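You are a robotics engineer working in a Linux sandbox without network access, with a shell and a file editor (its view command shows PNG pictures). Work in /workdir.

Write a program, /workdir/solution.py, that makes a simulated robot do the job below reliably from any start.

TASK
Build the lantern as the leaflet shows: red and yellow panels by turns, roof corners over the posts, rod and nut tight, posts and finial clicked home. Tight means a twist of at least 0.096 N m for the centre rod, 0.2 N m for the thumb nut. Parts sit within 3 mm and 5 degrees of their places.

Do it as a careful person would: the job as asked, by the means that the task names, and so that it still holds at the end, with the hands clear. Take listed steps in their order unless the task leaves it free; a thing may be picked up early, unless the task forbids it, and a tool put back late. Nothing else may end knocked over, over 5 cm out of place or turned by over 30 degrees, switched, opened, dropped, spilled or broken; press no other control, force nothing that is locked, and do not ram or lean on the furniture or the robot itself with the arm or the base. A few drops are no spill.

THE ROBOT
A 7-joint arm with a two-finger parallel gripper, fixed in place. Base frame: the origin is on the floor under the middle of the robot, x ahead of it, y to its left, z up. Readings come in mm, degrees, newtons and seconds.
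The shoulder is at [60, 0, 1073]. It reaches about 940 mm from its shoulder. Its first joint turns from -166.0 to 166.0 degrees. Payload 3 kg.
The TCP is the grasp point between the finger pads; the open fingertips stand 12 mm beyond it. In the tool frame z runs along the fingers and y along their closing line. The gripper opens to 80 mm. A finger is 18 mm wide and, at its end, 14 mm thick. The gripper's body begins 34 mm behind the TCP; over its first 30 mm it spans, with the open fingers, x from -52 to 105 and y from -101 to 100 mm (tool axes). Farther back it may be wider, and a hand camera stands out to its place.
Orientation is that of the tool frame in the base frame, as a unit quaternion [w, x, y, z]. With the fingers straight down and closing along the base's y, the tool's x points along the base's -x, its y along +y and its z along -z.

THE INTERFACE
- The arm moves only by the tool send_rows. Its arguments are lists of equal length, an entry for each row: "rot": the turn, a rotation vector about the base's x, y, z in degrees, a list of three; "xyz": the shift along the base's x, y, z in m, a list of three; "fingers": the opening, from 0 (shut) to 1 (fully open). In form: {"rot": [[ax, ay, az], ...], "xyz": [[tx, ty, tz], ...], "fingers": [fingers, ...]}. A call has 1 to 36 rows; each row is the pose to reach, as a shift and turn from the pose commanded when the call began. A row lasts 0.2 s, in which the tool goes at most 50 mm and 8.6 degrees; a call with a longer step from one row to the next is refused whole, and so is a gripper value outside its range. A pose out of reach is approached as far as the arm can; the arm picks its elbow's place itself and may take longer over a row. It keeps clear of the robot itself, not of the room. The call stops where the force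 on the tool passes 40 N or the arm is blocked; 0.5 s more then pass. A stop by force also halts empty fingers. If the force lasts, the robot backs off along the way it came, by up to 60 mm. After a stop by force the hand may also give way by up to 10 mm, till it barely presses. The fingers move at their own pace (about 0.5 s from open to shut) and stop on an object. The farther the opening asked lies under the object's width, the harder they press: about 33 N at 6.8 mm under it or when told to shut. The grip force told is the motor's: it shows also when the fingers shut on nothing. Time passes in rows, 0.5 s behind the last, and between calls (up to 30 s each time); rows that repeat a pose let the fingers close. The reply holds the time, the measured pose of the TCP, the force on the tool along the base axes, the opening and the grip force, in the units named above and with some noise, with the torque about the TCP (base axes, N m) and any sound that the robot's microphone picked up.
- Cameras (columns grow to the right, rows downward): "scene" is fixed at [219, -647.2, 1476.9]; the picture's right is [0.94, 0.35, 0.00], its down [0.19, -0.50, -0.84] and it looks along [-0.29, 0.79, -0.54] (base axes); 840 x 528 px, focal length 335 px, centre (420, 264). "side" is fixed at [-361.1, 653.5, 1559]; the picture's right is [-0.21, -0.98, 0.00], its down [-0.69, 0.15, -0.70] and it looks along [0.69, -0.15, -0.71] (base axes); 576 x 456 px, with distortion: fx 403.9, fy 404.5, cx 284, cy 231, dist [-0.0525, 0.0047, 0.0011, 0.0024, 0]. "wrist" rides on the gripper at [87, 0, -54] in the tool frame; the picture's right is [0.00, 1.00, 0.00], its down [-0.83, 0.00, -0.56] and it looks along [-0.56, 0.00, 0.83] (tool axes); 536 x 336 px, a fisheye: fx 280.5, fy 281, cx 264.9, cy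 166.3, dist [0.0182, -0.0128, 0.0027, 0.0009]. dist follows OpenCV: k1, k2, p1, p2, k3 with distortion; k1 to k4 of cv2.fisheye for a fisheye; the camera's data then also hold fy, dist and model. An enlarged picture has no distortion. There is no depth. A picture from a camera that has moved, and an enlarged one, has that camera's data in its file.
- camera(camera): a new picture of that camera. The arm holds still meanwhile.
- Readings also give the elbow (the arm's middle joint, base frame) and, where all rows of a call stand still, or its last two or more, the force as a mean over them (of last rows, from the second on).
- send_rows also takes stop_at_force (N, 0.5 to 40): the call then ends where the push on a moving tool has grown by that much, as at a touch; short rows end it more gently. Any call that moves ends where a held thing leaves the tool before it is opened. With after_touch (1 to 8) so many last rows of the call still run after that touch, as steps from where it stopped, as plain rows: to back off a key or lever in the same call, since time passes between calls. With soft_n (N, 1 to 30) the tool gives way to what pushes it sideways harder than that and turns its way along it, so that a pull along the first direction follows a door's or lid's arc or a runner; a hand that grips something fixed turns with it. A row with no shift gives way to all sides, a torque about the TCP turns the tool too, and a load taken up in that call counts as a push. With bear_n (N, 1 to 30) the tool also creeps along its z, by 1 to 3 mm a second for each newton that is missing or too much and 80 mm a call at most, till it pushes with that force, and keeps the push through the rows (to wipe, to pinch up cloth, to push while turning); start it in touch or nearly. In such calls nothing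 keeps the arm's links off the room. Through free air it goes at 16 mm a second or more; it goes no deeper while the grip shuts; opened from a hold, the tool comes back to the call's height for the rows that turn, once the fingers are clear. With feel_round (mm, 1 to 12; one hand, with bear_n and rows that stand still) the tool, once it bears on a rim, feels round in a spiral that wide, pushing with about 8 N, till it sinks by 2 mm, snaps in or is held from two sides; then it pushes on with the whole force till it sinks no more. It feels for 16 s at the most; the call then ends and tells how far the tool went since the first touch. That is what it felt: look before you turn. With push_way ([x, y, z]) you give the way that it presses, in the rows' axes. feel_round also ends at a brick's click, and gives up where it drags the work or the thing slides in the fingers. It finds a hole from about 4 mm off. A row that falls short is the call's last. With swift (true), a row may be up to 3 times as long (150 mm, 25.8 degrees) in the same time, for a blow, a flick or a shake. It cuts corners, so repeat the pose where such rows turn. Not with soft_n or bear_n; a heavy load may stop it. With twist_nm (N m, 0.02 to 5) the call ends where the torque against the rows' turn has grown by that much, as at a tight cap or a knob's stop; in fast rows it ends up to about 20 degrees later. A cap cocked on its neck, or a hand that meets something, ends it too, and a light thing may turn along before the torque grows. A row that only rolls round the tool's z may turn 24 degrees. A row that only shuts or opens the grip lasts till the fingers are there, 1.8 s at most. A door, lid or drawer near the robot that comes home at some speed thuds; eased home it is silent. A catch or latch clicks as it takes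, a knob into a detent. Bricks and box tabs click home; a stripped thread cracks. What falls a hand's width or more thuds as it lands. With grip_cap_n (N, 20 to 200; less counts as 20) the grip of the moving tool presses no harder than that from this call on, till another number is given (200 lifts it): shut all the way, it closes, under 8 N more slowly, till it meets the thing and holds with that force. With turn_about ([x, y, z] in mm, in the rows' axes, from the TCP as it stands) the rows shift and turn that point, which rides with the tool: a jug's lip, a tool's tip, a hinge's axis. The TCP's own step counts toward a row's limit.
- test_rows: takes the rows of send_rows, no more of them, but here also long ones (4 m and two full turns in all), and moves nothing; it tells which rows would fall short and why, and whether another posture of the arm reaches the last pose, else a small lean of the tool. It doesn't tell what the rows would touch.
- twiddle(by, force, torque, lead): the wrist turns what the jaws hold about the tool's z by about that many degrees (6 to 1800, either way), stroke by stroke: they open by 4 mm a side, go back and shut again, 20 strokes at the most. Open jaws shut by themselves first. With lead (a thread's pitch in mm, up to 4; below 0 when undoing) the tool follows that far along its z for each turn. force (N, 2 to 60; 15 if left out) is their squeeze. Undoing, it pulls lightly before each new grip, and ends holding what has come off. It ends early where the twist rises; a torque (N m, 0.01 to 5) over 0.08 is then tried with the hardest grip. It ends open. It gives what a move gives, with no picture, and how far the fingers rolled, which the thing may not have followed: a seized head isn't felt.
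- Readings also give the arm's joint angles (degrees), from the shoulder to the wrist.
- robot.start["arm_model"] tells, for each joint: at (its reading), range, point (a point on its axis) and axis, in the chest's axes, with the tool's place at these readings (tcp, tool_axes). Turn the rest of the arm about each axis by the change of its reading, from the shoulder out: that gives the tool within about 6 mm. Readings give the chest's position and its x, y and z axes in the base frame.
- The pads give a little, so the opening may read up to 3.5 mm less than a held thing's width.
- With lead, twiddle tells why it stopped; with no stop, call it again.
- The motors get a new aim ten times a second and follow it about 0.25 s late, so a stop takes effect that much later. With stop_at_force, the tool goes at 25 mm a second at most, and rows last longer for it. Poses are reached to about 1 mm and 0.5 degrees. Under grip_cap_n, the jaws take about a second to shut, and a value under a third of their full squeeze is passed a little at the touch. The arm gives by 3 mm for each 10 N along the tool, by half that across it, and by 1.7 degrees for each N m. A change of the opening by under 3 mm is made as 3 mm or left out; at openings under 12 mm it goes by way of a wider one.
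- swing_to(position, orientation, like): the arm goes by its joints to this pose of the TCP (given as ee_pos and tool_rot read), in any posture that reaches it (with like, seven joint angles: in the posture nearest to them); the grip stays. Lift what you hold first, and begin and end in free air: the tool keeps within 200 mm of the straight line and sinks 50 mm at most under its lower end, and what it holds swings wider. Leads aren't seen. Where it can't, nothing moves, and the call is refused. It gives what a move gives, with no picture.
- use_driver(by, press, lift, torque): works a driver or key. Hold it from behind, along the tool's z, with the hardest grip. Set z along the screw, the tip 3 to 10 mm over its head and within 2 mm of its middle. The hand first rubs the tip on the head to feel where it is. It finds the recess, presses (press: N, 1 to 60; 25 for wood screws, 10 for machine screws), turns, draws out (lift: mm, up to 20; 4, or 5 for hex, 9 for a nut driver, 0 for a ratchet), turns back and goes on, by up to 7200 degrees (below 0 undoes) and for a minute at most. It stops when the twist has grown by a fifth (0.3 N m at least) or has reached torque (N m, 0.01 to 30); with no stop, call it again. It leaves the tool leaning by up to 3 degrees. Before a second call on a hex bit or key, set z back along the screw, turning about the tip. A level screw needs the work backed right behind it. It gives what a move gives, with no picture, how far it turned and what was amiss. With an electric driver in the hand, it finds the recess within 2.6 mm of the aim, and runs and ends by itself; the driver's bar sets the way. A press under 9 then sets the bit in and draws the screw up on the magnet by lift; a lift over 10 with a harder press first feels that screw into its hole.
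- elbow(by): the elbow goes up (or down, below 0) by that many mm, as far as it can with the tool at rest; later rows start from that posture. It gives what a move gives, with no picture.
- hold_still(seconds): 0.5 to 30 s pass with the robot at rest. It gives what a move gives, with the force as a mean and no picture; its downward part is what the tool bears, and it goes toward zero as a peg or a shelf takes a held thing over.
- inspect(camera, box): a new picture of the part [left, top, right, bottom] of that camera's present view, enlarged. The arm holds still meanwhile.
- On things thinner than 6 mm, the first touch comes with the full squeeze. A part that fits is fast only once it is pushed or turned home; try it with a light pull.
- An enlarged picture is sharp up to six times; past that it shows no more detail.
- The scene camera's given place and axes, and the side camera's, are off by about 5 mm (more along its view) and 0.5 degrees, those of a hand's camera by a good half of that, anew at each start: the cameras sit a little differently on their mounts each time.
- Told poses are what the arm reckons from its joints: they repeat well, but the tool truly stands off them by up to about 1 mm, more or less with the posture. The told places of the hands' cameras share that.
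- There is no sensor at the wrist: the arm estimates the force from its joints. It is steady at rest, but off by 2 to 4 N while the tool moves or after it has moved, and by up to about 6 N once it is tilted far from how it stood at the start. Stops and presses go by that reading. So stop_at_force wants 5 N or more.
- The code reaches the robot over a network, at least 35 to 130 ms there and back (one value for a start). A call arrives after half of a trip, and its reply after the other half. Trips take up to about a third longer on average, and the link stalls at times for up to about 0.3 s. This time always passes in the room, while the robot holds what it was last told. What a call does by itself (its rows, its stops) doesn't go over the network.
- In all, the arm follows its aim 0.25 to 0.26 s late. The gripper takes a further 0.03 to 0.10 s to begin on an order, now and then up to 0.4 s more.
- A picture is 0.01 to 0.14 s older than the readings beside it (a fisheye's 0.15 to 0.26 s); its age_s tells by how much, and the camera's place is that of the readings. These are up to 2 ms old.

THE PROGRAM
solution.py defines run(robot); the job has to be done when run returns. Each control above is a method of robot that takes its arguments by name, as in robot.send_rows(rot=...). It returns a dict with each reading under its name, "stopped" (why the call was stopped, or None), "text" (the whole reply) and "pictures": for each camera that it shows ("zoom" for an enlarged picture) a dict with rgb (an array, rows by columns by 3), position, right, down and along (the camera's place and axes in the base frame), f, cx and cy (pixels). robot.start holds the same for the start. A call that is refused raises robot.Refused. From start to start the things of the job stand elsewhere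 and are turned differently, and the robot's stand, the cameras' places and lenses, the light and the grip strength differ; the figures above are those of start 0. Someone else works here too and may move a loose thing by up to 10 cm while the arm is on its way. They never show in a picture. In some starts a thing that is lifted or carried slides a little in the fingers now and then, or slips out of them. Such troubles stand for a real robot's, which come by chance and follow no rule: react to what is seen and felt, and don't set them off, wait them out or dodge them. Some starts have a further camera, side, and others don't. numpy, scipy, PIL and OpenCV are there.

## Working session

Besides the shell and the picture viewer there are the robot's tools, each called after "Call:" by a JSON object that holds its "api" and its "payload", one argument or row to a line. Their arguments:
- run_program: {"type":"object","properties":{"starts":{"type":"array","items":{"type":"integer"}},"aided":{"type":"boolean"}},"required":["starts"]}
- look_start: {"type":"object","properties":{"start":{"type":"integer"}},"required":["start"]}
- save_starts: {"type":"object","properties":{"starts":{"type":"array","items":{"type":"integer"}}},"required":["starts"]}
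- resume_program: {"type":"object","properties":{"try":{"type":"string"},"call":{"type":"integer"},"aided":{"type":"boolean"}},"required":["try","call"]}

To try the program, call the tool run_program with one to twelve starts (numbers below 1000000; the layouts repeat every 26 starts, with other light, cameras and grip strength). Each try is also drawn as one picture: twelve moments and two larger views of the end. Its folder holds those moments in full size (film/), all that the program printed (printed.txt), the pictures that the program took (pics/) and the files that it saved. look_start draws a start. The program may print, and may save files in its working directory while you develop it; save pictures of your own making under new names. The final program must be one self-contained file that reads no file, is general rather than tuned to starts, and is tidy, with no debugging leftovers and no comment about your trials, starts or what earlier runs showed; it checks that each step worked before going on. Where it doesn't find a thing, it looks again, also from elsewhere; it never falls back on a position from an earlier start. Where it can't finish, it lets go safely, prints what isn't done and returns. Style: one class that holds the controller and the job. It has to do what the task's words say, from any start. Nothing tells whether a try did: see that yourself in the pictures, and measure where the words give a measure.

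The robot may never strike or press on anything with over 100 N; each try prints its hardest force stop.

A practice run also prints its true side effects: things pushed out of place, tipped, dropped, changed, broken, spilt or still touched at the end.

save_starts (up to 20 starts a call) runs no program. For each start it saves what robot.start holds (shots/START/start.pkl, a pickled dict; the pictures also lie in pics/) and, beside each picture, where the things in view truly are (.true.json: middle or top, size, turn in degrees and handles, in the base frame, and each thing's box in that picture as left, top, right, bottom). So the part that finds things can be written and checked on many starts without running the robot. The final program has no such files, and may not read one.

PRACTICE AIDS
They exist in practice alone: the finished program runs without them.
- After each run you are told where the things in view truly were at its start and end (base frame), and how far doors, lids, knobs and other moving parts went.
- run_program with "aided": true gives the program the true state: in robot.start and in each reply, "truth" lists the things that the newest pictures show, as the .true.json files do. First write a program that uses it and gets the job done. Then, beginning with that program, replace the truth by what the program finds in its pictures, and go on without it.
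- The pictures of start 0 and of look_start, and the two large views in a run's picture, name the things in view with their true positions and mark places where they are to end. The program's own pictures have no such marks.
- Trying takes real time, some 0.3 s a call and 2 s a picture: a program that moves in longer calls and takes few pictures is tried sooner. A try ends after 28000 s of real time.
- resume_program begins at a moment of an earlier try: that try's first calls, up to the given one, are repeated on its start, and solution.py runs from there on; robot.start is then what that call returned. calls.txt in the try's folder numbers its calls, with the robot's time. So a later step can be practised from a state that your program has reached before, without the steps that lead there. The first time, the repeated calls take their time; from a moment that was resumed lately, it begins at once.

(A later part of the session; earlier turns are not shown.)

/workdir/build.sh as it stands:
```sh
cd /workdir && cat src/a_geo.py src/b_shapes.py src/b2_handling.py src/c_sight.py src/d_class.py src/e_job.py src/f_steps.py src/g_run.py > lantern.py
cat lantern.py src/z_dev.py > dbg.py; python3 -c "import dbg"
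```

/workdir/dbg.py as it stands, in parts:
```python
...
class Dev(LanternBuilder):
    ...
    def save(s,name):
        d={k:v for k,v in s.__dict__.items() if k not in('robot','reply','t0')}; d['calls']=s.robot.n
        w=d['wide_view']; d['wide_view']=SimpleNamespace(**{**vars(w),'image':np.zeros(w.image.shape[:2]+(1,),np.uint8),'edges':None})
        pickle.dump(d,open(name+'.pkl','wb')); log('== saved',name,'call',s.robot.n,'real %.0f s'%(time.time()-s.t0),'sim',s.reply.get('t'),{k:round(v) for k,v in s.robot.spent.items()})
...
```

Call:
{"api": "run_program", "payload": {
  "starts": [101,102,103,104,105,106,107,108,109,110,111,112]
}}

```text
start 101: the program ran to its end; ended at 1524 s after 680 calls; force stops 0; side effects: none; picture: runs/055_start101/film.png
truly, at the start (base frame, mm): lantern base middle [525.0, 367.0, 763.0], turned -29.0 degrees; red panel middle [658.0, 266.0, 814.0], turned -134.0 degrees; yellow panel middle [765.0, 161.0, 814.0], turned -134.0 degrees; red panel middle [694.0, 231.0, 814.0], turned -134.0 degrees; yellow panel middle [801.0, 127.0, 814.0], turned -134.0 degrees; red panel middle [729.0, 196.0, 814.0], turned -134.0 degrees; yellow panel middle [837.0, 92.0, 814.0], turned -134.0 degrees; tube lamp middle [739.0, 27.0, 785.0], turned -44.0 degrees; spoked top frame middle [600.0, 113.0, 760.0], turned -44.0 degrees; lantern roof middle [244.0, 477.0, 772.0], turned -46.0 degrees; centre rod middle [184.0, 634.0, 848.0], turned 44.0 degrees; thumb nut middle [778.0, 67.0, 754.0], turned 42.0 degrees; roof finial middle [125.0, 561.0, 759.0], turned -131.0 degrees; corner post middle [239.0, 700.0, 820.0], turned 44.0 degrees; corner post middle [273.0, 664.0, 820.0], turned 44.0 degrees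; corner post middle [308.0, 628.0, 820.0], turned 44.0 degrees
truly, at the end (base frame, mm): lantern base middle [526.0, 367.0, 763.0], turned -29.0 degrees; red panel middle [558.0, 426.0, 822.0], turned 151.0 degrees; yellow panel middle [593.0, 369.0, 822.0], turned -89.0 degrees; red panel middle [561.0, 310.0, 822.0], turned -149.0 degrees; yellow panel middle [490.0, 425.0, 822.0], turned -149.0 degrees; red panel middle [458.0, 366.0, 822.0], turned -89.0 degrees; yellow panel middle [493.0, 308.0, 822.0], turned 151.0 degrees; tube lamp middle [526.0, 367.0, 811.0], turned 1.0 degrees; spoked top frame middle [526.0, 367.0, 896.0], turned -29.0 degrees; lantern roof middle [526.0, 366.0, 925.0], turned -88.0 degrees; centre rod middle [526.0, 367.0, 875.0], turned 113.0 degrees; thumb nut middle [526.0, 367.0, 955.0], turned 142.0 degrees; roof finial middle [526.0, 367.0, 981.0], turned -138.0 degrees; corner post middle [459.0, 327.0, 828.0], turned 16.0 degrees; corner post middle [527.0, 289.0, 828.0], turned 1.0 degrees; corner post middle [457.0, 405.0, 828.0], turned 46.0 degrees
Trying again, as the lamp does not come to rest on its seat.
The lantern is built.

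start 102: the program ran to its end; ended at 1530 s after 662 calls; force stops 0; side effects: none; picture: runs/055_start102/film.png
truly, at the start (base frame, mm): lantern base middle [360.0, 441.0, 763.0], turned -153.0 degrees; red panel middle [535.0, 354.0, 814.0], turned -128.0 degrees; yellow panel middle [653.0, 261.0, 814.0], turned -128.0 degrees; red panel middle [574.0, 323.0, 814.0], turned -128.0 degrees; yellow panel middle [692.0, 230.0, 814.0], turned -128.0 degrees; red panel middle [613.0, 292.0, 814.0], turned -128.0 degrees; yellow panel middle [731.0, 199.0, 814.0], turned -128.0 degrees; tube lamp middle [617.0, 143.0, 785.0], turned -113.0 degrees; spoked top frame middle [493.0, 197.0, 760.0], turned -38.0 degrees; lantern roof middle [127.0, 566.0, 772.0], turned -45.0 degrees; centre rod middle [64.0, 721.0, 848.0], turned 45.0 degrees; thumb nut middle [549.0, 73.0, 754.0], turned 47.0 degrees; roof finial middle [-10.0, 647.0, 764.0], turned 45.0 degrees; corner post middle [117.0, 788.0, 820.0], turned 45.0 degrees; corner post middle [152.0, 753.0, 820.0], turned 45.0 degrees; corner post middle [188.0, 718.0, 820.0], turned 45.0 degrees
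truly, at the end (base frame, mm): lantern base middle [360.0, 441.0, 763.0], turned -153.0 degrees; red panel middle [396.0, 498.0, 822.0], turned -33.0 degrees; yellow panel middle [428.0, 438.0, 822.0], turned -93.0 degrees; red panel middle [391.0, 381.0, 822.0], turned -153.0 degrees; yellow panel middle [329.0, 501.0, 822.0], turned -153.0 degrees; red panel middle [293.0, 444.0, 822.0], turned -93.0 degrees; yellow panel middle [323.0, 385.0, 822.0], turned -33.0 degrees; tube lamp middle [359.0, 442.0, 811.0], turned -116.0 degrees; spoked top frame middle [361.0, 441.0, 896.0], turned 27.0 degrees; lantern roof middle [359.0, 442.0, 925.0], turned -90.0 degrees; centre rod middle [360.0, 441.0, 875.0], turned 117.0 degrees; thumb nut middle [360.0, 441.0, 955.0], turned 176.0 degrees; roof finial middle [360.0, 441.0, 981.0], turned 0.0 degrees; corner post middle [291.0, 405.0, 828.0], turned 25.0 degrees; corner post middle [356.0, 363.0, 828.0], turned 9.0 degrees; corner post middle [294.0, 483.0, 828.0], turned 24.0 degrees
Trying again, as the post is badly held.
Letting go here, as there is no room to put the post down.
The lantern is built.

start 103: the program ran to its end; ended at 1413 s after 634 calls; force stops 0; side effects: none; picture: runs/055_start103/film.png
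truly, at the start (base frame, mm): lantern base middle [453.0, 455.0, 763.0], turned 86.0 degrees; red panel middle [605.0, 357.0, 814.0], turned -135.0 degrees; yellow panel middle [711.0, 251.0, 814.0], turned -135.0 degrees; red panel middle [640.0, 322.0, 814.0], turned -135.0 degrees; yellow panel middle [746.0, 216.0, 814.0], turned -135.0 degrees; red panel middle [675.0, 286.0, 814.0], turned -135.0 degrees; yellow panel middle [781.0, 180.0, 814.0], turned -135.0 degrees; tube lamp middle [690.0, 141.0, 785.0], turned 41.0 degrees; spoked top frame middle [545.0, 205.0, 760.0], turned -45.0 degrees; lantern roof middle [198.0, 566.0, 772.0], turned -45.0 degrees; centre rod middle [135.0, 721.0, 848.0], turned 45.0 degrees; thumb nut middle [585.0, 31.0, 754.0], turned 98.0 degrees; roof finial middle [53.0, 620.0, 759.0], turned 69.0 degrees; corner post middle [188.0, 788.0, 820.0], turned 45.0 degrees; corner post middle [223.0, 753.0, 820.0], turned 45.0 degrees; corner post middle [258.0, 718.0, 820.0], turned 45.0 degrees
truly, at the end (base frame, mm): lantern base middle [454.0, 454.0, 763.0], turned 86.0 degrees; red panel middle [492.0, 510.0, 822.0], turned -34.0 degrees; yellow panel middle [521.0, 449.0, 822.0], turned -94.0 degrees; red panel middle [484.0, 393.0, 822.0], turned -154.0 degrees; yellow panel middle [424.0, 515.0, 822.0], turned -154.0 degrees; red panel middle [386.0, 458.0, 822.0], turned -94.0 degrees; yellow panel middle [417.0, 398.0, 822.0], turned -34.0 degrees; tube lamp middle [454.0, 454.0, 811.0], turned 82.0 degrees; spoked top frame middle [454.0, 455.0, 896.0], turned 26.0 degrees; lantern roof middle [454.0, 455.0, 925.0], turned -94.0 degrees; centre rod middle [454.0, 454.0, 875.0], turned 120.0 degrees; thumb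 nut middle [454.0, 454.0, 955.0], turned -147.0 degrees; roof finial middle [454.0, 454.0, 981.0], turned -84.0 degrees; corner post middle [384.0, 420.0, 828.0], turned 24.0 degrees; corner post middle [448.0, 376.0, 828.0], turned 9.0 degrees; corner post middle [389.0, 498.0, 828.0], turned 41.0 degrees
The lantern is built.

start 104: the program ran to its end; ended at 1665 s after 833 calls; force stops 0; side effects: none; picture: runs/055_start104/film.png
truly, at the start (base frame, mm): lantern base middle [444.0, 513.0, 763.0], turned -124.0 degrees; red panel middle [595.0, 412.0, 814.0], turned -133.0 degrees; yellow panel middle [704.0, 309.0, 814.0], turned -133.0 degrees; red panel middle [632.0, 378.0, 814.0], turned -133.0 degrees; yellow panel middle [741.0, 274.0, 814.0], turned -133.0 degrees; red panel middle [668.0, 343.0, 814.0], turned -133.0 degrees; yellow panel middle [777.0, 240.0, 814.0], turned -133.0 degrees; tube lamp middle [638.0, 130.0, 785.0], turned 79.0 degrees; spoked top frame middle [539.0, 258.0, 760.0], turned -43.0 degrees; lantern roof middle [198.0, 636.0, 772.0], turned -46.0 degrees; centre rod middle [137.0, 793.0, 848.0], turned 44.0 degrees; thumb nut middle [602.0, 85.0, 754.0], turned 56.0 degrees; roof finial middle [34.0, 696.0, 759.0], turned -135.0 degrees; corner post middle [191.0, 859.0, 820.0], turned 44.0 degrees; corner post middle [226.0, 823.0, 820.0], turned 44.0 degrees; corner post middle [260.0, 787.0, 820.0], turned 44.0 degrees
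truly, at the end (base frame, mm): lantern base middle [444.0, 514.0, 763.0], turned -124.0 degrees; red panel middle [505.0, 543.0, 822.0], turned -64.0 degrees; yellow panel middle [449.0, 581.0, 822.0], turned 176.0 degrees; red panel middle [388.0, 551.0, 822.0], turned -124.0 degrees; yellow panel middle [501.0, 476.0, 822.0], turned -124.0 degrees; red panel middle [440.0, 447.0, 822.0], turned 176.0 degrees; yellow panel middle [384.0, 484.0, 822.0], turned -64.0 degrees; tube lamp middle [445.0, 514.0, 811.0], turned 120.0 degrees; spoked top frame middle [444.0, 514.0, 896.0], turned -64.0 degrees; lantern roof middle [445.0, 513.0, 925.0], turned -61.0 degrees; centre rod middle [444.0, 514.0, 875.0], turned 125.0 degrees; thumb nut middle [444.0, 514.0, 955.0], turned 162.0 degrees; roof finial middle [444.0, 514.0, 981.0], turned -128.0 degrees; corner post middle [401.0, 449.0, 828.0], turned 9.0 degrees; corner post middle [367.0, 519.0, 828.0], turned 11.0 degrees; corner post middle [479.0, 443.0, 828.0], turned 26.0 degrees
Trying again, as the nut does not go in.
The lantern is built.

start 105: the program ran to its end; ended at 1605 s after 788 calls; force stops 0; side effects: none; picture: runs/055_start105/film.png
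truly, at the start (base frame, mm): lantern base middle [573.0, 429.0, 763.0], turned 6.0 degrees; red panel middle [711.0, 322.0, 814.0], turned -135.0 degrees; yellow panel middle [817.0, 216.0, 814.0], turned -135.0 degrees; red panel middle [746.0, 286.0, 814.0], turned -135.0 degrees; yellow panel middle [852.0, 180.0, 814.0], turned -135.0 degrees; red panel middle [781.0, 251.0, 814.0], turned -135.0 degrees; yellow panel middle [887.0, 145.0, 814.0], turned -135.0 degrees; tube lamp middle [776.0, 115.0, 785.0], turned 148.0 degrees; spoked top frame middle [651.0, 170.0, 760.0], turned -45.0 degrees; lantern roof middle [304.0, 530.0, 772.0], turned -45.0 degrees; centre rod middle [240.0, 686.0, 848.0], turned 45.0 degrees; thumb nut middle [725.0, 18.0, 754.0], turned 45.0 degrees; roof finial middle [167.0, 581.0, 759.0], turned -122.0 degrees; corner post middle [293.0, 753.0, 820.0], turned 45.0 degrees; corner post middle [329.0, 718.0, 820.0], turned 45.0 degrees; corner post middle [364.0, 682.0, 820.0], turned 45.0 degrees
truly, at the end (base frame, mm): lantern base middle [573.0, 429.0, 763.0], turned 6.0 degrees; red panel middle [627.0, 469.0, 822.0], turned -54.0 degrees; yellow panel middle [566.0, 496.0, 822.0], turned -174.0 degrees; red panel middle [511.0, 456.0, 822.0], turned -113.0 degrees; yellow panel middle [634.0, 402.0, 822.0], turned -114.0 degrees; red panel middle [581.0, 360.0, 822.0], turned -174.0 degrees; yellow panel middle [518.0, 389.0, 822.0], turned -53.0 degrees; tube lamp middle [573.0, 430.0, 811.0], turned -177.0 degrees; spoked top frame middle [573.0, 429.0, 896.0], turned 6.0 degrees; lantern roof middle [573.0, 430.0, 925.0], turned -53.0 degrees; centre rod middle [573.0, 429.0, 875.0], turned 131.0 degrees;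 thumb nut middle [573.0, 429.0, 955.0], turned 153.0 degrees; roof finial middle [573.0, 429.0, 981.0], turned -137.0 degrees; corner post middle [541.0, 358.0, 828.0], turned 6.0 degrees; corner post middle [495.0, 421.0, 828.0], turned 7.0 degrees; corner post middle [619.0, 367.0, 828.0], turned 37.0 degrees
Trying again, as the nut does not go in.
The lantern is built.

start 106: the program ran to its end; ended at 1548 s after 672 calls; force stops 0; side effects: none; picture: runs/055_start106/film.png
truly, at the start (base frame, mm): lantern base middle [408.0, 456.0, 763.0], turned -49.0 degrees; red panel middle [569.0, 392.0, 814.0], turned -135.0 degrees; yellow panel middle [675.0, 286.0, 814.0], turned -135.0 degrees; red panel middle [605.0, 357.0, 814.0], turned -135.0 degrees; yellow panel middle [711.0, 251.0, 814.0], turned -135.0 degrees; red panel middle [640.0, 322.0, 814.0], turned -135.0 degrees; yellow panel middle [746.0, 216.0, 814.0], turned -135.0 degrees; tube lamp middle [683.0, 177.0, 785.0], turned -90.0 degrees; spoked top frame middle [509.0, 240.0, 760.0], turned -45.0 degrees; lantern roof middle [189.0, 616.0, 772.0], turned -41.0 degrees; centre rod middle [114.0, 767.0, 848.0], turned 49.0 degrees; thumb nut middle [610.0, 155.0, 754.0], turned 115.0 degrees; roof finial middle [53.0, 668.0, 759.0], turned -149.0 degrees; corner post middle [162.0, 837.0, 820.0], turned 49.0 degrees; corner post middle [200.0, 805.0, 820.0], turned 49.0 degrees; corner post middle [238.0, 772.0, 820.0], turned 49.0 degrees
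truly, at the end (base frame, mm): lantern base middle [408.0, 455.0, 763.0], turned -49.0 degrees; red panel middle [460.0, 499.0, 822.0], turned -49.0 degrees; yellow panel middle [395.0, 521.0, 822.0], turned -169.0 degrees; red panel middle [344.0, 478.0, 822.0], turned -109.0 degrees; yellow panel middle [472.0, 433.0, 822.0], turned -109.0 degrees; red panel middle [421.0, 389.0, 822.0], turned -169.0 degrees; yellow panel middle [357.0, 411.0, 822.0], turned -49.0 degrees; tube lamp middle [409.0, 455.0, 811.0], turned -64.0 degrees; spoked top frame middle [408.0, 455.0, 896.0], turned -49.0 degrees; lantern roof middle [408.0, 455.0, 925.0], turned -50.0 degrees; centre rod middle [408.0, 455.0, 875.0], turned 126.0 degrees; thumb nut middle [408.0, 455.0, 955.0], turned -122.0 degrees; roof finial middle [408.0, 455.0, 981.0], turned -87.0 degrees; corner post middle [383.0, 382.0, 828.0], turned 26.0 degrees; corner post middle [332.0, 441.0, 828.0], turned 26.0 degrees; corner post middle [459.0, 396.0, 828.0], turned 26.0 degrees
The lantern is built.

start 107: the program ran to its end; ended at 2374 s after 896 calls; force stops 0; side effects: none; picture: runs/055_start107/film.png
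truly, at the start (base frame, mm): lantern base middle [401.0, 460.0, 763.0], turned -156.0 degrees; red panel middle [534.0, 357.0, 814.0], turned -135.0 degrees; yellow panel middle [640.0, 251.0, 814.0], turned -135.0 degrees; red panel middle [569.0, 322.0, 814.0], turned -135.0 degrees; yellow panel middle [675.0, 216.0, 814.0], turned -135.0 degrees; red panel middle [605.0, 286.0, 814.0], turned -135.0 degrees; yellow panel middle [711.0, 180.0, 814.0], turned -135.0 degrees; tube lamp middle [599.0, 81.0, 785.0], turned 66.0 degrees; spoked top frame middle [474.0, 205.0, 760.0], turned -45.0 degrees; lantern roof middle [109.0, 567.0, 772.0], turned -121.0 degrees; centre rod middle [64.0, 721.0, 848.0], turned 45.0 degrees; thumb nut middle [548.0, 53.0, 754.0], turned 45.0 degrees; roof finial middle [-10.0, 647.0, 764.0], turned 45.0 degrees; corner post middle [117.0, 788.0, 820.0], turned 45.0 degrees; corner post middle [152.0, 753.0, 820.0], turned 45.0 degrees; corner post middle [188.0, 718.0, 820.0], turned 45.0 degrees
truly, at the end (base frame, mm): lantern base middle [402.0, 458.0, 763.0], turned -156.0 degrees; red panel middle [442.0, 513.0, 822.0], turned -36.0 degrees; yellow panel middle [470.0, 451.0, 822.0], turned -96.0 degrees; red panel middle [430.0, 396.0, 822.0], turned -156.0 degrees; yellow panel middle [375.0, 520.0, 822.0], turned -156.0 degrees; red panel middle [335.0, 466.0, 822.0], turned -96.0 degrees; yellow panel middle [362.0, 404.0, 822.0], turned -36.0 degrees; tube lamp middle [403.0, 458.0, 811.0], turned 105.0 degrees; spoked top frame middle [402.0, 458.0, 896.0], turned -36.0 degrees; lantern roof middle [403.0, 458.0, 925.0], turned -154.0 degrees; centre rod middle [402.0, 458.0, 875.0], turned 113.0 degrees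; thumb nut middle [402.0, 458.0, 955.0], turned 171.0 degrees; roof finial middle [402.0, 458.0, 981.0], turned -4.0 degrees; corner post middle [331.0, 427.0, 828.0], turned 21.0 degrees; corner post middle [394.0, 381.0, 828.0], turned 6.0 degrees; corner post middle [340.0, 505.0, 828.0], turned 20.0 degrees
Trying again, as the yellow panel slipped out of the fingers.
Trying again, as the yellow panel slipped out of the fingers.
Trying again, as the roof does not come to rest on its seat.
The lantern is built.

start 108: the program ran to its end; ended at 1570 s after 656 calls; force stops 0; side effects: none; picture: runs/055_start108/film.png
truly, at the start (base frame, mm): lantern base middle [379.0, 477.0, 763.0], turned -52.0 degrees; red panel middle [569.0, 392.0, 814.0], turned -135.0 degrees; yellow panel middle [675.0, 286.0, 814.0], turned -135.0 degrees; red panel middle [605.0, 357.0, 814.0], turned -135.0 degrees; yellow panel middle [711.0, 251.0, 814.0], turned -135.0 degrees; red panel middle [640.0, 322.0, 814.0], turned -135.0 degrees; yellow panel middle [746.0, 216.0, 814.0], turned -135.0 degrees; tube lamp middle [680.0, 163.0, 785.0], turned 57.0 degrees; spoked top frame middle [509.0, 240.0, 760.0], turned -45.0 degrees; lantern roof middle [167.0, 611.0, 772.0], turned 128.0 degrees; centre rod middle [99.0, 757.0, 848.0], turned 45.0 degrees; thumb nut middle [577.0, 119.0, 754.0], turned 65.0 degrees; roof finial middle [25.0, 682.0, 764.0], turned 45.0 degrees; corner post middle [152.0, 824.0, 820.0], turned 45.0 degrees; corner post middle [187.0, 788.0, 820.0], turned 45.0 degrees; corner post middle [223.0, 753.0, 820.0], turned 45.0 degrees
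truly, at the end (base frame, mm): lantern base middle [380.0, 477.0, 763.0], turned -52.0 degrees; red panel middle [433.0, 519.0, 822.0], turned -52.0 degrees; yellow panel middle [370.0, 544.0, 822.0], turned -172.0 degrees; red panel middle [317.0, 502.0, 822.0], turned -112.0 degrees; yellow panel middle [442.0, 451.0, 822.0], turned -112.0 degrees; red panel middle [389.0, 410.0, 822.0], turned -172.0 degrees; yellow panel middle [326.0, 435.0, 822.0], turned -52.0 degrees; tube lamp middle [381.0, 477.0, 811.0], turned 96.0 degrees; spoked top frame middle [379.0, 477.0, 896.0], turned -52.0 degrees; lantern roof middle [381.0, 477.0, 925.0], turned 128.0 degrees; centre rod middle [380.0, 477.0, 875.0], turned 127.0 degrees; thumb nut middle [380.0, 477.0, 955.0], turned 160.0 degrees; roof finial middle [380.0, 477.0, 981.0], turned 8.0 degrees; corner post middle [350.0, 405.0, 828.0], turned 5.0 degrees; corner post middle [302.0, 466.0, 828.0], turned 6.0 degrees; corner post middle [428.0, 415.0, 828.0], turned 21.0 degrees
The lantern is built.

start 109: the program ran to its end; ended at 1466 s after 666 calls; force stops 0; side effects: none; picture: runs/055_start109/film.png
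truly, at the start (base frame, mm): lantern base middle [509.0, 417.0, 763.0], turned -44.0 degrees; red panel middle [668.0, 347.0, 814.0], turned -135.0 degrees; yellow panel middle [775.0, 241.0, 814.0], turned -135.0 degrees; red panel middle [704.0, 311.0, 814.0], turned -135.0 degrees; yellow panel middle [811.0, 206.0, 814.0], turned -135.0 degrees; red panel middle [739.0, 276.0, 814.0], turned -135.0 degrees; yellow panel middle [846.0, 171.0, 814.0], turned -135.0 degrees; tube lamp middle [734.0, 83.0, 785.0], turned 115.0 degrees; spoked top frame middle [609.0, 194.0, 760.0], turned -45.0 degrees; lantern roof middle [246.0, 588.0, 772.0], turned 46.0 degrees; centre rod middle [205.0, 721.0, 848.0], turned 45.0 degrees; thumb nut middle [662.0, 65.0, 754.0], turned 22.0 degrees; roof finial middle [131.0, 647.0, 764.0], turned 45.0 degrees; corner post middle [258.0, 788.0, 820.0], turned 45.0 degrees; corner post middle [294.0, 753.0, 820.0], turned 45.0 degrees; corner post middle [329.0, 718.0, 820.0], turned 45.0 degrees
truly, at the end (base frame, mm): lantern base middle [510.0, 418.0, 763.0], turned -44.0 degrees; red panel middle [557.0, 466.0, 822.0], turned -44.0 degrees; yellow panel middle [575.0, 401.0, 822.0], turned -103.0 degrees; red panel middle [528.0, 353.0, 822.0], turned -164.0 degrees; yellow panel middle [490.0, 483.0, 822.0], turned -164.0 degrees; red panel middle [444.0, 434.0, 822.0], turned -104.0 degrees; yellow panel middle [463.0, 369.0, 822.0], turned -44.0 degrees; tube lamp middle [510.0, 419.0, 811.0], turned 146.0 degrees; spoked top frame middle [509.0, 417.0, 896.0], turned 16.0 degrees; lantern roof middle [509.0, 418.0, 925.0], turned 16.0 degrees; centre rod middle [510.0, 418.0, 875.0], turned 107.0 degrees; thumb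 nut middle [510.0, 418.0, 955.0], turned 147.0 degrees; roof finial middle [510.0, 418.0, 981.0], turned 1.0 degrees; corner post middle [435.0, 396.0, 828.0], turned 32.0 degrees; corner post middle [491.0, 342.0, 828.0], turned 16.0 degrees; corner post middle [453.0, 472.0, 828.0], turned 32.0 degrees
The lantern is built.

start 110: the program ran to its end; ended at 1261 s after 433 calls; force stops 0; side effects: none; picture: runs/055_start110/film.png
truly, at the start (base frame, mm): lantern base middle [496.0, 475.0, 763.0], turned 142.0 degrees; red panel middle [640.0, 394.0, 814.0], turned -126.0 degrees; yellow panel middle [761.0, 305.0, 814.0], turned -126.0 degrees; red panel middle [681.0, 364.0, 814.0], turned -126.0 degrees; yellow panel middle [802.0, 275.0, 814.0], turned -126.0 degrees; red panel middle [721.0, 335.0, 814.0], turned -126.0 degrees; yellow panel middle [842.0, 246.0, 814.0], turned -126.0 degrees; tube lamp middle [754.0, 201.0, 785.0], turned -161.0 degrees; spoked top frame middle [604.0, 234.0, 760.0], turned -36.0 degrees; lantern roof middle [253.0, 631.0, 772.0], turned -47.0 degrees; centre rod middle [196.0, 789.0, 848.0], turned 43.0 degrees; thumb nut middle [705.0, 125.0, 754.0], turned -4.0 degrees; roof finial middle [88.0, 667.0, 759.0], turned -88.0 degrees; corner post middle [251.0, 854.0, 820.0], turned 43.0 degrees; corner post middle [285.0, 817.0, 820.0], turned 43.0 degrees; corner post middle [319.0, 780.0, 820.0], turned 43.0 degrees
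truly, at the end (base frame, mm): lantern base middle [496.0, 475.0, 763.0], turned 142.0 degrees; red panel middle [640.0, 394.0, 814.0], turned -126.0 degrees; yellow panel middle [761.0, 305.0, 814.0], turned -126.0 degrees; red panel middle [681.0, 364.0, 814.0], turned -126.0 degrees; yellow panel middle [802.0, 275.0, 814.0], turned -126.0 degrees; red panel middle [721.0, 335.0, 814.0], turned -126.0 degrees; yellow panel middle [842.0, 246.0, 814.0], turned -126.0 degrees; tube lamp middle [497.0, 474.0, 811.0], turned 179.0 degrees; spoked top frame middle [604.0, 234.0, 760.0], turned -36.0 degrees; lantern roof middle [253.0, 631.0, 772.0], turned -47.0 degrees; centre rod middle [496.0, 475.0, 874.0], turned 126.0 degrees; thumb nut middle [705.0, 125.0, 754.0], turned -4.0 degrees; roof finial middle [90.0, 666.0, 759.0], turned -42.0 degrees; corner post middle [470.0, 521.0, 781.0], turned -32.0 degrees; corner post middle [486.0, 398.0, 828.0], turned 20.0 degrees; corner post middle [435.0, 523.0, 828.0], turned -9.0 degrees
Trying again, as the lamp does not come to rest on its seat.
Trying again, as the post does not sit in its place.
Trying again, as the arm finds no way to take the post.
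Trying again, as the arm finds no way to take the post.
Trying again, as the arm finds no way to take the post.
Trying again, as the arm finds no way to take the post.
Trying again, as the arm finds no way to take the post.
Trying again, as the arm finds no way to take the post.
Trying again, as the arm finds no way to take the post.
Stopped, as the post could not be fitted. Not fitted: post, red panel, red panel, red panel, yellow panel, yellow panel, yellow panel, frame, roof, nut, finial.

start 111: the program ran to its end; ended at 1557 s after 684 calls; force stops 0; side effects: none; picture: runs/055_start111/film.png
truly, at the start (base frame, mm): lantern base middle [509.0, 337.0, 763.0], turned 32.0 degrees; red panel middle [643.0, 250.0, 814.0], turned -136.0 degrees; yellow panel middle [747.0, 142.0, 814.0], turned -136.0 degrees; red panel middle [678.0, 214.0, 814.0], turned -136.0 degrees; yellow panel middle [782.0, 106.0, 814.0], turned -136.0 degrees; red panel middle [713.0, 178.0, 814.0], turned -136.0 degrees; yellow panel middle [816.0, 70.0, 814.0], turned -136.0 degrees; tube lamp middle [701.0, 34.0, 785.0], turned -46.0 degrees; spoked top frame middle [580.0, 99.0, 760.0], turned -46.0 degrees; lantern roof middle [260.0, 453.0, 772.0], turned -165.0 degrees; centre rod middle [186.0, 619.0, 848.0], turned 48.0 degrees; thumb nut middle [651.0, -54.0, 754.0], turned 44.0 degrees; roof finial middle [92.0, 522.0, 759.0], turned -143.0 degrees; corner post middle [236.0, 689.0, 820.0], turned 48.0 degrees; corner post middle [272.0, 655.0, 820.0], turned 48.0 degrees; corner post middle [309.0, 622.0, 820.0], turned 48.0 degrees
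truly, at the end (base frame, mm): lantern base middle [509.0, 338.0, 763.0], turned 32.0 degrees; red panel middle [541.0, 397.0, 822.0], turned 152.0 degrees; yellow panel middle [576.0, 339.0, 822.0], turned -88.0 degrees; red panel middle [544.0, 280.0, 822.0], turned -148.0 degrees; yellow panel middle [473.0, 395.0, 822.0], turned -148.0 degrees; red panel middle [441.0, 336.0, 822.0], turned -88.0 degrees; yellow panel middle [476.0, 278.0, 822.0], turned -28.0 degrees; tube lamp middle [508.0, 338.0, 811.0], turned -3.0 degrees; spoked top frame middle [509.0, 338.0, 896.0], turned -28.0 degrees; lantern roof middle [508.0, 338.0, 925.0], turned 152.0 degrees; centre rod middle [509.0, 338.0, 875.0], turned 111.0 degrees; thumb nut middle [509.0, 338.0, 955.0], turned 158.0 degrees; roof finial middle [509.0, 338.0, 981.0], turned -143.0 degrees; corner post middle [443.0, 296.0, 828.0], turned 17.0 degrees; corner post middle [512.0, 260.0, 828.0], turned 2.0 degrees; corner post middle [440.0, 374.0, 828.0], turned -13.0 degrees
Trying again, as the lamp is not where it was.
The lantern is built.

start 112: the program ran to its end; ended at 1662 s after 718 calls; force stops 1, the hardest at 40 N; side effects: none; picture: runs/055_start112/film.png
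truly, at the start (base frame, mm): lantern base middle [493.0, 430.0, 763.0], turned -154.0 degrees; red panel middle [681.0, 366.0, 814.0], turned -137.0 degrees; yellow panel middle [783.0, 255.0, 814.0], turned -137.0 degrees; red panel middle [715.0, 329.0, 814.0], turned -137.0 degrees; yellow panel middle [817.0, 219.0, 814.0], turned -137.0 degrees; red panel middle [749.0, 292.0, 814.0], turned -137.0 degrees; yellow panel middle [851.0, 182.0, 814.0], turned -137.0 degrees; tube lamp middle [783.0, 148.0, 785.0], turned 109.0 degrees; spoked top frame middle [615.0, 217.0, 760.0], turned -47.0 degrees; lantern roof middle [271.0, 574.0, 772.0], turned -45.0 degrees; centre rod middle [207.0, 729.0, 848.0], turned 45.0 degrees; thumb nut middle [666.0, 26.0, 754.0], turned -153.0 degrees; roof finial middle [133.0, 655.0, 764.0], turned 45.0 degrees; corner post middle [259.0, 797.0, 820.0], turned 45.0 degrees; corner post middle [295.0, 762.0, 820.0], turned 45.0 degrees; corner post middle [331.0, 727.0, 820.0], turned 45.0 degrees
truly, at the end (base frame, mm): lantern base middle [494.0, 430.0, 763.0], turned -155.0 degrees; red panel middle [533.0, 485.0, 822.0], turned -35.0 degrees; yellow panel middle [561.0, 424.0, 822.0], turned -95.0 degrees; red panel middle [521.0, 369.0, 822.0], turned -155.0 degrees; yellow panel middle [465.0, 491.0, 822.0], turned -155.0 degrees; red panel middle [427.0, 436.0, 822.0], turned -95.0 degrees; yellow panel middle [455.0, 374.0, 822.0], turned -35.0 degrees; tube lamp middle [494.0, 431.0, 811.0], turned 149.0 degrees; spoked top frame middle [494.0, 430.0, 896.0], turned -36.0 degrees; lantern roof middle [493.0, 431.0, 925.0], turned -92.0 degrees; centre rod middle [494.0, 430.0, 875.0], turned 124.0 degrees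; thumb nut middle [494.0, 430.0, 955.0], turned -22.0 degrees; roof finial middle [494.0, 430.0, 981.0], turned -2.0 degrees; corner post middle [423.0, 397.0, 828.0], turned 10.0 degrees; corner post middle [487.0, 352.0, 828.0], turned 10.0 degrees; corner post middle [430.0, 475.0, 828.0], turned 39.0 degrees
Trying again, as the nut does not get down to its thread.
Trying again, as the nut does not get down to its thread.
The lantern is built.
```

```bash
cd /workdir && cp lantern.py good_055.py; ls runs/055_start110 runs/055_start110/film; ls runs/055_start110/pics | wc -l; awk '{print $1,$2,$3,$4}' runs/055_start110/calls.txt | sed -n 225,320p | paste -sd' ' | cut -c1-3000; ls runs/055_start110/pics | paste -sd' '
```

```text
runs/055_start110:
calls.txt
film
film.png
pics
printed.txt
solution.py

runs/055_start110/film:
00_0s.png
01_42s.png
02_93s.png
03_120s.png
04_153s.png
05_332s.png
06_414s.png
07_515s.png
08_638s.png
09_793s.png
10_1022s.png
11_1261s.png
224
225 619.5 s send_rows 226 620.7 s send_rows 227 621.7 s send_rows 228 623.3 s send_rows 229 624.9 s send_rows 230 625.0 s inspect 231 626.0 s test_rows 232 631.0 s send_rows 233 631.1 s inspect 234 632.3 s send_rows 235 634.3 s send_rows 236 636.0 s send_rows 237 638.0 s send_rows 238 642.9 s send_rows 239 643.0 s inspect 240 643.3 s inspect 241 643.5 s inspect 242 649.2 s test_rows 243 652.1 s send_rows 244 653.1 s send_rows 245 661.9 s send_rows 246 663.1 s send_rows 247 663.2 s inspect 248 663.5 s inspect 249 663.7 s inspect 250 670.3 s send_rows 251 671.7 s send_rows 252 672.7 s send_rows 253 673.7 s send_rows 254 674.8 s send_rows 255 675.8 s send_rows 256 677.8 s send_rows 257 679.2 s send_rows 258 680.8 s send_rows 259 682.0 s send_rows 260 683.0 s send_rows 261 684.6 s send_rows 262 686.2 s send_rows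 263 686.3 s inspect 264 687.0 s test_rows 265 691.1 s send_rows 266 691.2 s inspect 267 692.3 s send_rows 268 694.3 s send_rows 269 695.9 s send_rows 270 697.9 s send_rows 271 702.8 s send_rows 272 703.8 s send_rows 273 704.0 s inspect 274 704.2 s camera 275 704.4 s inspect 276 710.0 s test_rows 277 713.1 s send_rows 278 722.1 s send_rows 279 723.3 s send_rows 280 723.4 s inspect 281 723.7 s camera 282 723.8 s inspect 283 730.7 s send_rows 284 732.1 s send_rows 285 733.1 s send_rows 286 734.1 s send_rows 287 736.1 s send_rows 288 737.5 s send_rows 289 739.2 s send_rows 290 740.4 s send_rows 291 741.4 s send_rows 292 743.4 s send_rows 293 745.0 s send_rows 294 745.1 s inspect 295 745.6 s test_rows 296 750.6 s send_rows 297 751.6 s send_rows 298 751.7 s inspect 299 752.9 s send_rows 300 754.9 s send_rows 301 756.5 s send_rows 302 758.5 s send_rows 303 763.4 s send_rows 304 764.8 s send_rows 305 764.9 s inspect 306 765.2 s camera 307 765.4 s inspect 308 771.3 s test_rows 309 774.6 s send_rows 310 775.6 s send_rows 311 784.5 s send_rows 312 785.8 s send_rows 313 785.9 s inspect 314 786.2 s camera 315 786.3 s inspect 316 792.9 s send_rows 317 794.3 s send_rows 318 795.3 s send_rows 319 796.2 s send_rows 320 798.0 s send_rows
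000_scene.json 000_scene.png 000_side.json 000_side.png 000_wrist.json 000_wrist.png 002_wrist.json 002_wrist.png 004_wrist.json 004_wrist.png 007_zoom.json 007_zoom.png 009_zoom.json 009_zoom.png 012_zoom.json 012_zoom.png 014_zoom.json 014_zoom.png 017_zoom.json 017_zoom.png 019_zoom.json 019_zoom.png 023_wrist.json 023_wrist.png 026_wrist.json 026_wrist.png 028_wrist.json 028_wrist.png 037_zoom.json 037_zoom.png 044_zoom.json 044_zoom.png 045_zoom.json 045_zoom.png 047_zoom.json 047_zoom.png 052_zoom.json 052_zoom.png 053_zoom.json 053_zoom.png 055_zoom.json 055_zoom.png 094_zoom.json 094_zoom.png 097_zoom.json 097_zoom.png 099_zoom.json 099_zoom.png 101_zoom.json 101_zoom.png 104_zoom.json 104_zoom.png 111_zoom.json 111_zoom.png 112_zoom.json 112_zoom.png 136_zoom.json 136_zoom.png 137_zoom.json 137_zoom.png 159_zoom.json 159_zoom.png 163_zoom.json 163_zoom.png 169_zoom.json 169_zoom.png 170_zoom.json 170_zoom.png 171_zoom.json 171_zoom.png 177_zoom.json 177_zoom.png 178_zoom.json 178_zoom.png 179_zoom.json 179_zoom.png 192_zoom.json 192_zoom.png 196_zoom.json 196_zoom.png 202_zoom.json 202_zoom.png 203_zoom.json 203_zoom.png 204_zoom.json 204_zoom.png 210_zoom.json 210_zoom.png 211_zoom.json 211_zoom.png 212_zoom.json 212_zoom.png 227_zoom.json 227_zoom.png 231_zoom.json 231_zoom.png 237_zoom.json 237_zoom.png 238_zoom.json 238_zoom.png 239_zoom.json 239_zoom.png 245_zoom.json 245_zoom.png 246_zoom.json 246_zoom.png 247_zoom.json 247_zoom.png 261_zoom.json 261_zoom.png 264_zoom.json 264_zoom.png 271_zoom.json 271_zoom.png 272_zoom.json 272_zoom.png 273_zoom.json 273_zoom.png 279_zoom.json 279_zoom.png 280_zoom.json 280_zoom.png 281_zoom.json 281_zoom.png 296_zoom.json 296_zoom.png 299_zoom.json 299_zoom.png 306_zoom.json 306_zoom.png 307_wrist.json 307_wrist.png 308_zoom.json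 308_zoom.png 314_zoom.json 314_zoom.png 315_wrist.json 315_wrist.png 316_zoom.json 316_zoom.png 328_zoom.json 328_zoom.png 333_zoom.json 333_zoom.png 340_zoom.json 340_zoom.png 341_wrist.json 341_wrist.png 342_zoom.json 342_zoom.png 348_zoom.json 348_zoom.png 349_wrist.json 349_wrist.png 350_zoom.json 350_zoom.png 365_zoom.json 365_zoom.png 367_zoom.json 367_zoom.png 369_zoom.json 369_zoom.png 372_zoom.json 372_zoom.png 374_zoom.json 374_zoom.png 376_zoom.json 376_zoom.png 378_zoom.json 378_zoom.png 381_zoom.json 381_zoom.png 383_zoom.json 383_zoom.png 385_zoom.json 385_zoom.png 387_zoom.json 387_zoom.png 389_zoom.json 389_zoom.png 391_zoom.json 391_zoom.png 406_zoom.json 406_zoom.png 408_zoom.json 408_zoom.png 411_zoom.json 411_zoom.png 416_zoom.json 416_zoom.png 418_zoom.json 418_zoom.png 421_zoom.json 421_zoom.png 427_zoom.json 427_zoom.png 429_zoom.json 429_zoom.png 431_zoom.json 431_zoom.png 435_zoom.json 435_zoom.png 437_zoom.json 437_zoom.png 441_zoom.json 441_zoom.png 445_zoom.json 445_zoom.png 449_zoom.json 449_zoom.png 452_zoom.json 452_zoom.png 457_zoom.json 457_zoom.png 459_zoom.json 459_zoom.png 462_zoom.json 462_zoom.png 466_zoom.json 466_zoom.png 470_zoom.json 470_zoom.png 474_zoom.json 474_zoom.png
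```

View /workdir/runs/055_start110/film.png

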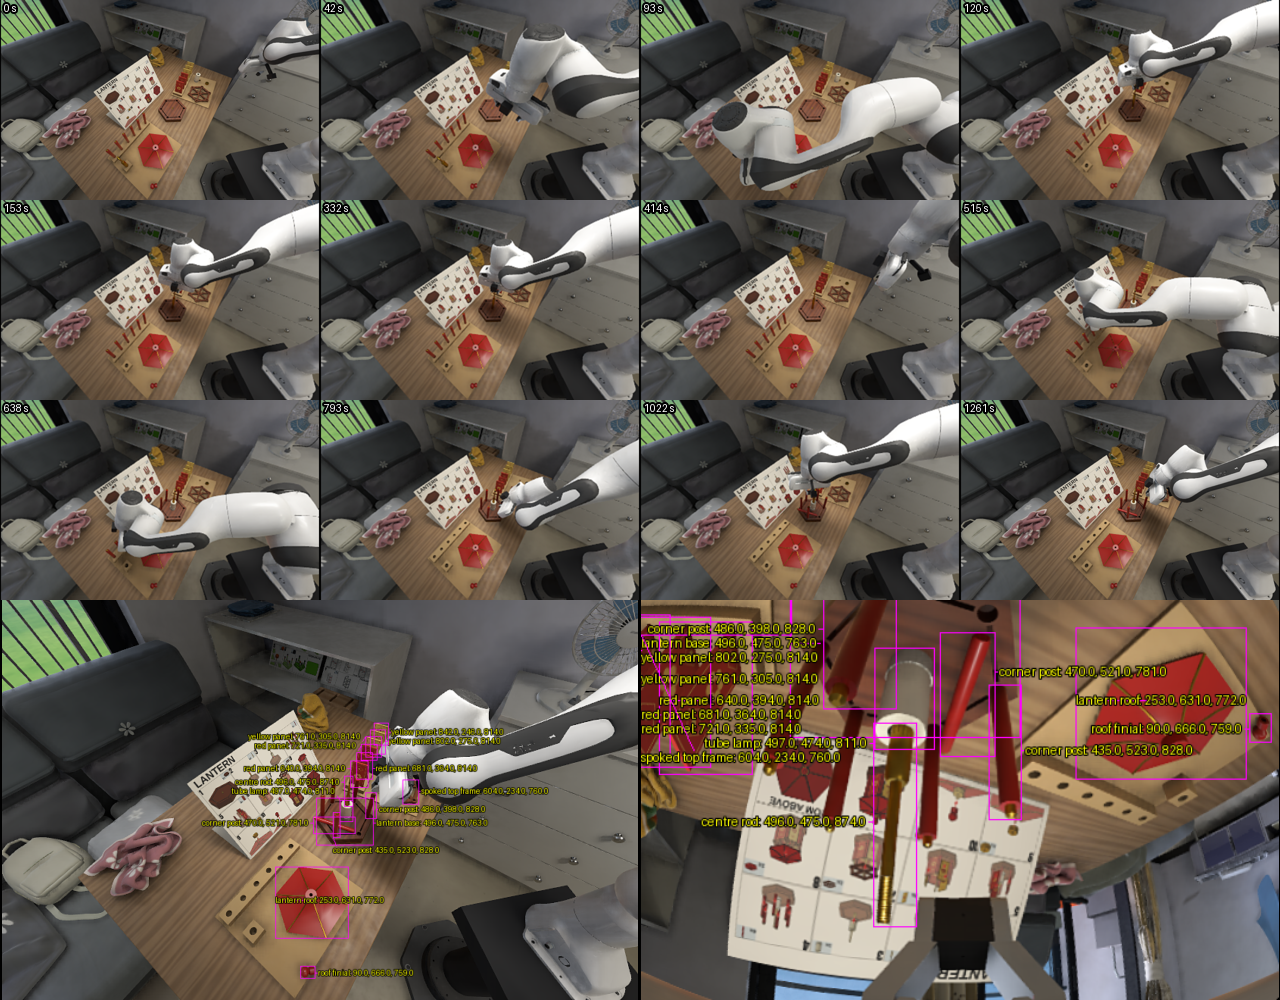

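```bash
cd /workdir && cat mont.py | head -20; sed -n 316,345p runs/055_start110/calls.txt | paste -sd' '; python3 - <<'E'
from PIL import Image
import glob
fs=[glob.glob(f'/workdir/runs/055_start110/pics/{n}_*.png')[0] for n in (333,340,341,342,348,349,350,365)]
W=Image.new('RGB',(4*400,2*400))
for i,f in enumerate(fs):
    im=Image.open(f); im.thumbnail((400,400)); W.paste(im,(i%4*400,i//4*400))
W.save('/workdir/v/m.png')
E
```

```text
import sys,cv2,numpy as np
def mont(files,out,cols=3,scale=1.0,label=True):
    ims=[]
    for f in files:
        i=cv2.imread(f) if isinstance(f,str) else f
        if scale!=1: i=cv2.resize(i,None,fx=scale,fy=scale,interpolation=cv2.INTER_CUBIC if scale>1 else cv2.INTER_AREA)
        i=np.ascontiguousarray(i)
        if label and isinstance(f,str): cv2.putText(i,f.split('/')[-1],(4,14),0,0.45,(0,255,0),1)
        ims.append(i)
    H=max(i.shape[0] for i in ims);W=max(i.shape[1] for i in ims)
    cols=min(cols,len(ims))
    rows=-(-len(ims)//cols)
    M=np.zeros((rows*H,cols*W,3),np.uint8)
    for k,i in enumerate(ims): M[k//cols*H:k//cols*H+i.shape[0],k%cols*W:k%cols*W+i.shape[1]]=i
    cv2.imwrite(out,M)
if __name__=='__main__':
    mont(sys.argv[4:],sys.argv[1],int(sys.argv[2]),float(sys.argv[3]))
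316 792.9 s send_rows 317 794.3 s send_rows 318 795.3 s send_rows 319 796.2 s send_rows 320 798.0 s send_rows 321 799.4 s send_rows 322 801.5 s send_rows 323 802.7 s send_rows 324 803.9 s send_rows 325 805.1 s send_rows 326 806.3 s send_rows 327 807.7 s send_rows 328 809.3 s send_rows 329 809.4 s inspect 330 812.6 s send_rows 331 812.7 s inspect 332 817.0 s send_rows 333 817.1 s inspect 334 818.7 s send_rows 335 820.3 s send_rows 336 820.4 s inspect 337 824.4 s send_rows 338 824.5 s inspect 339 828.2 s send_rows 340 828.3 s inspect 341 831.2 s send_rows 342 831.4 s inspect 343 845.6 s send_rows 344 845.8 s inspect 345 849.6 s send_rows
```

View /workdir/v/m.png

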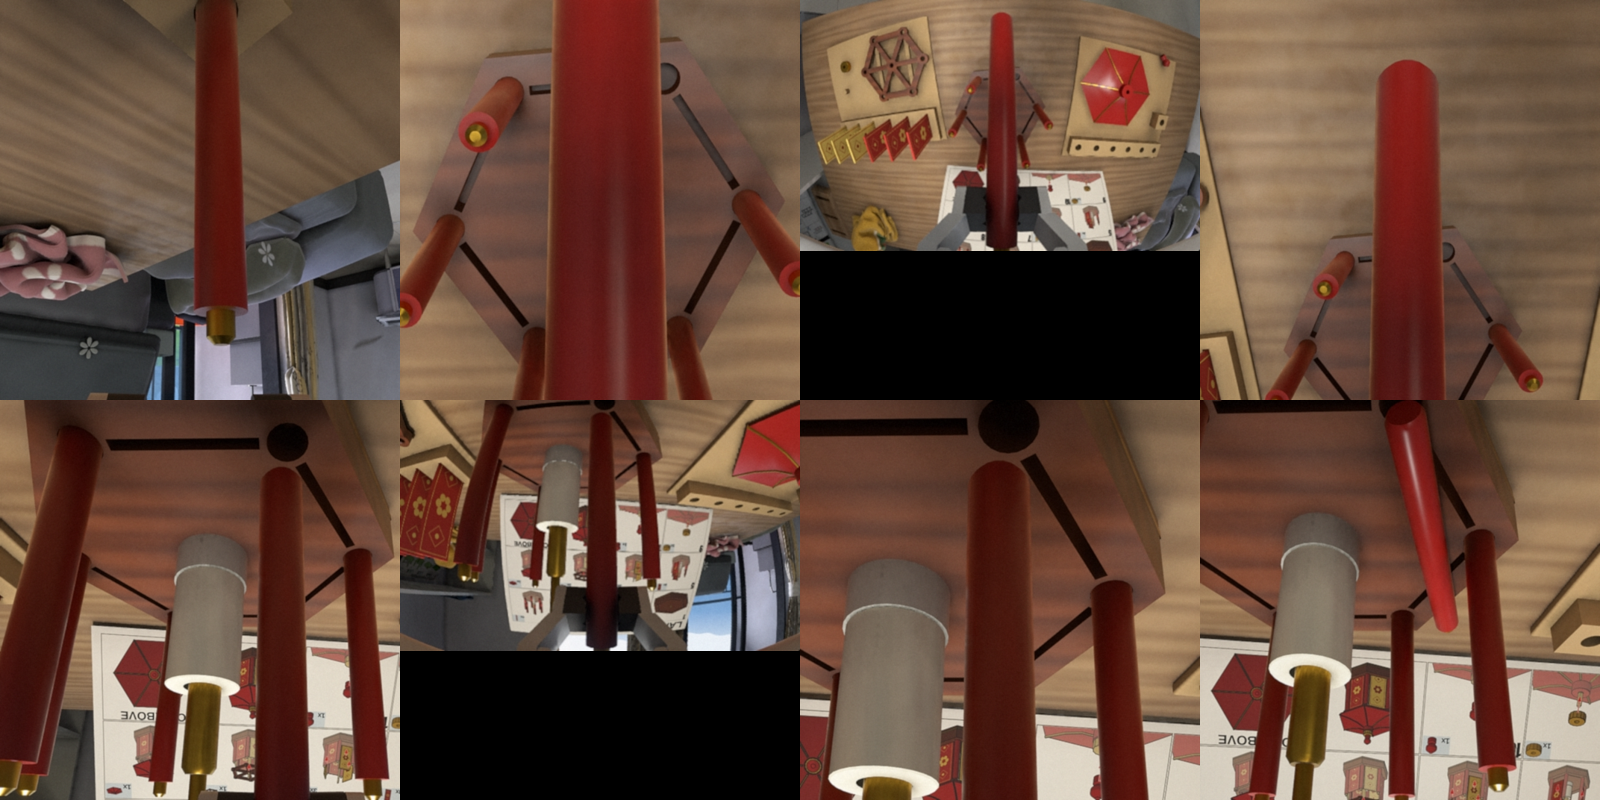

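```bash
cd /workdir && cat mk.sh && bash mk.sh && tail -3 solution.py
```

```text
# usage: mk.sh 'python code for run body'
cd /workdir && bash build.sh && { cat dbg.py; printf 'def run(robot):\n    %s\n' "${1:-devrun(robot)}"; } > solution.py
    devrun(robot,st[:2],job)
def run(robot):
    devrun(robot)
```

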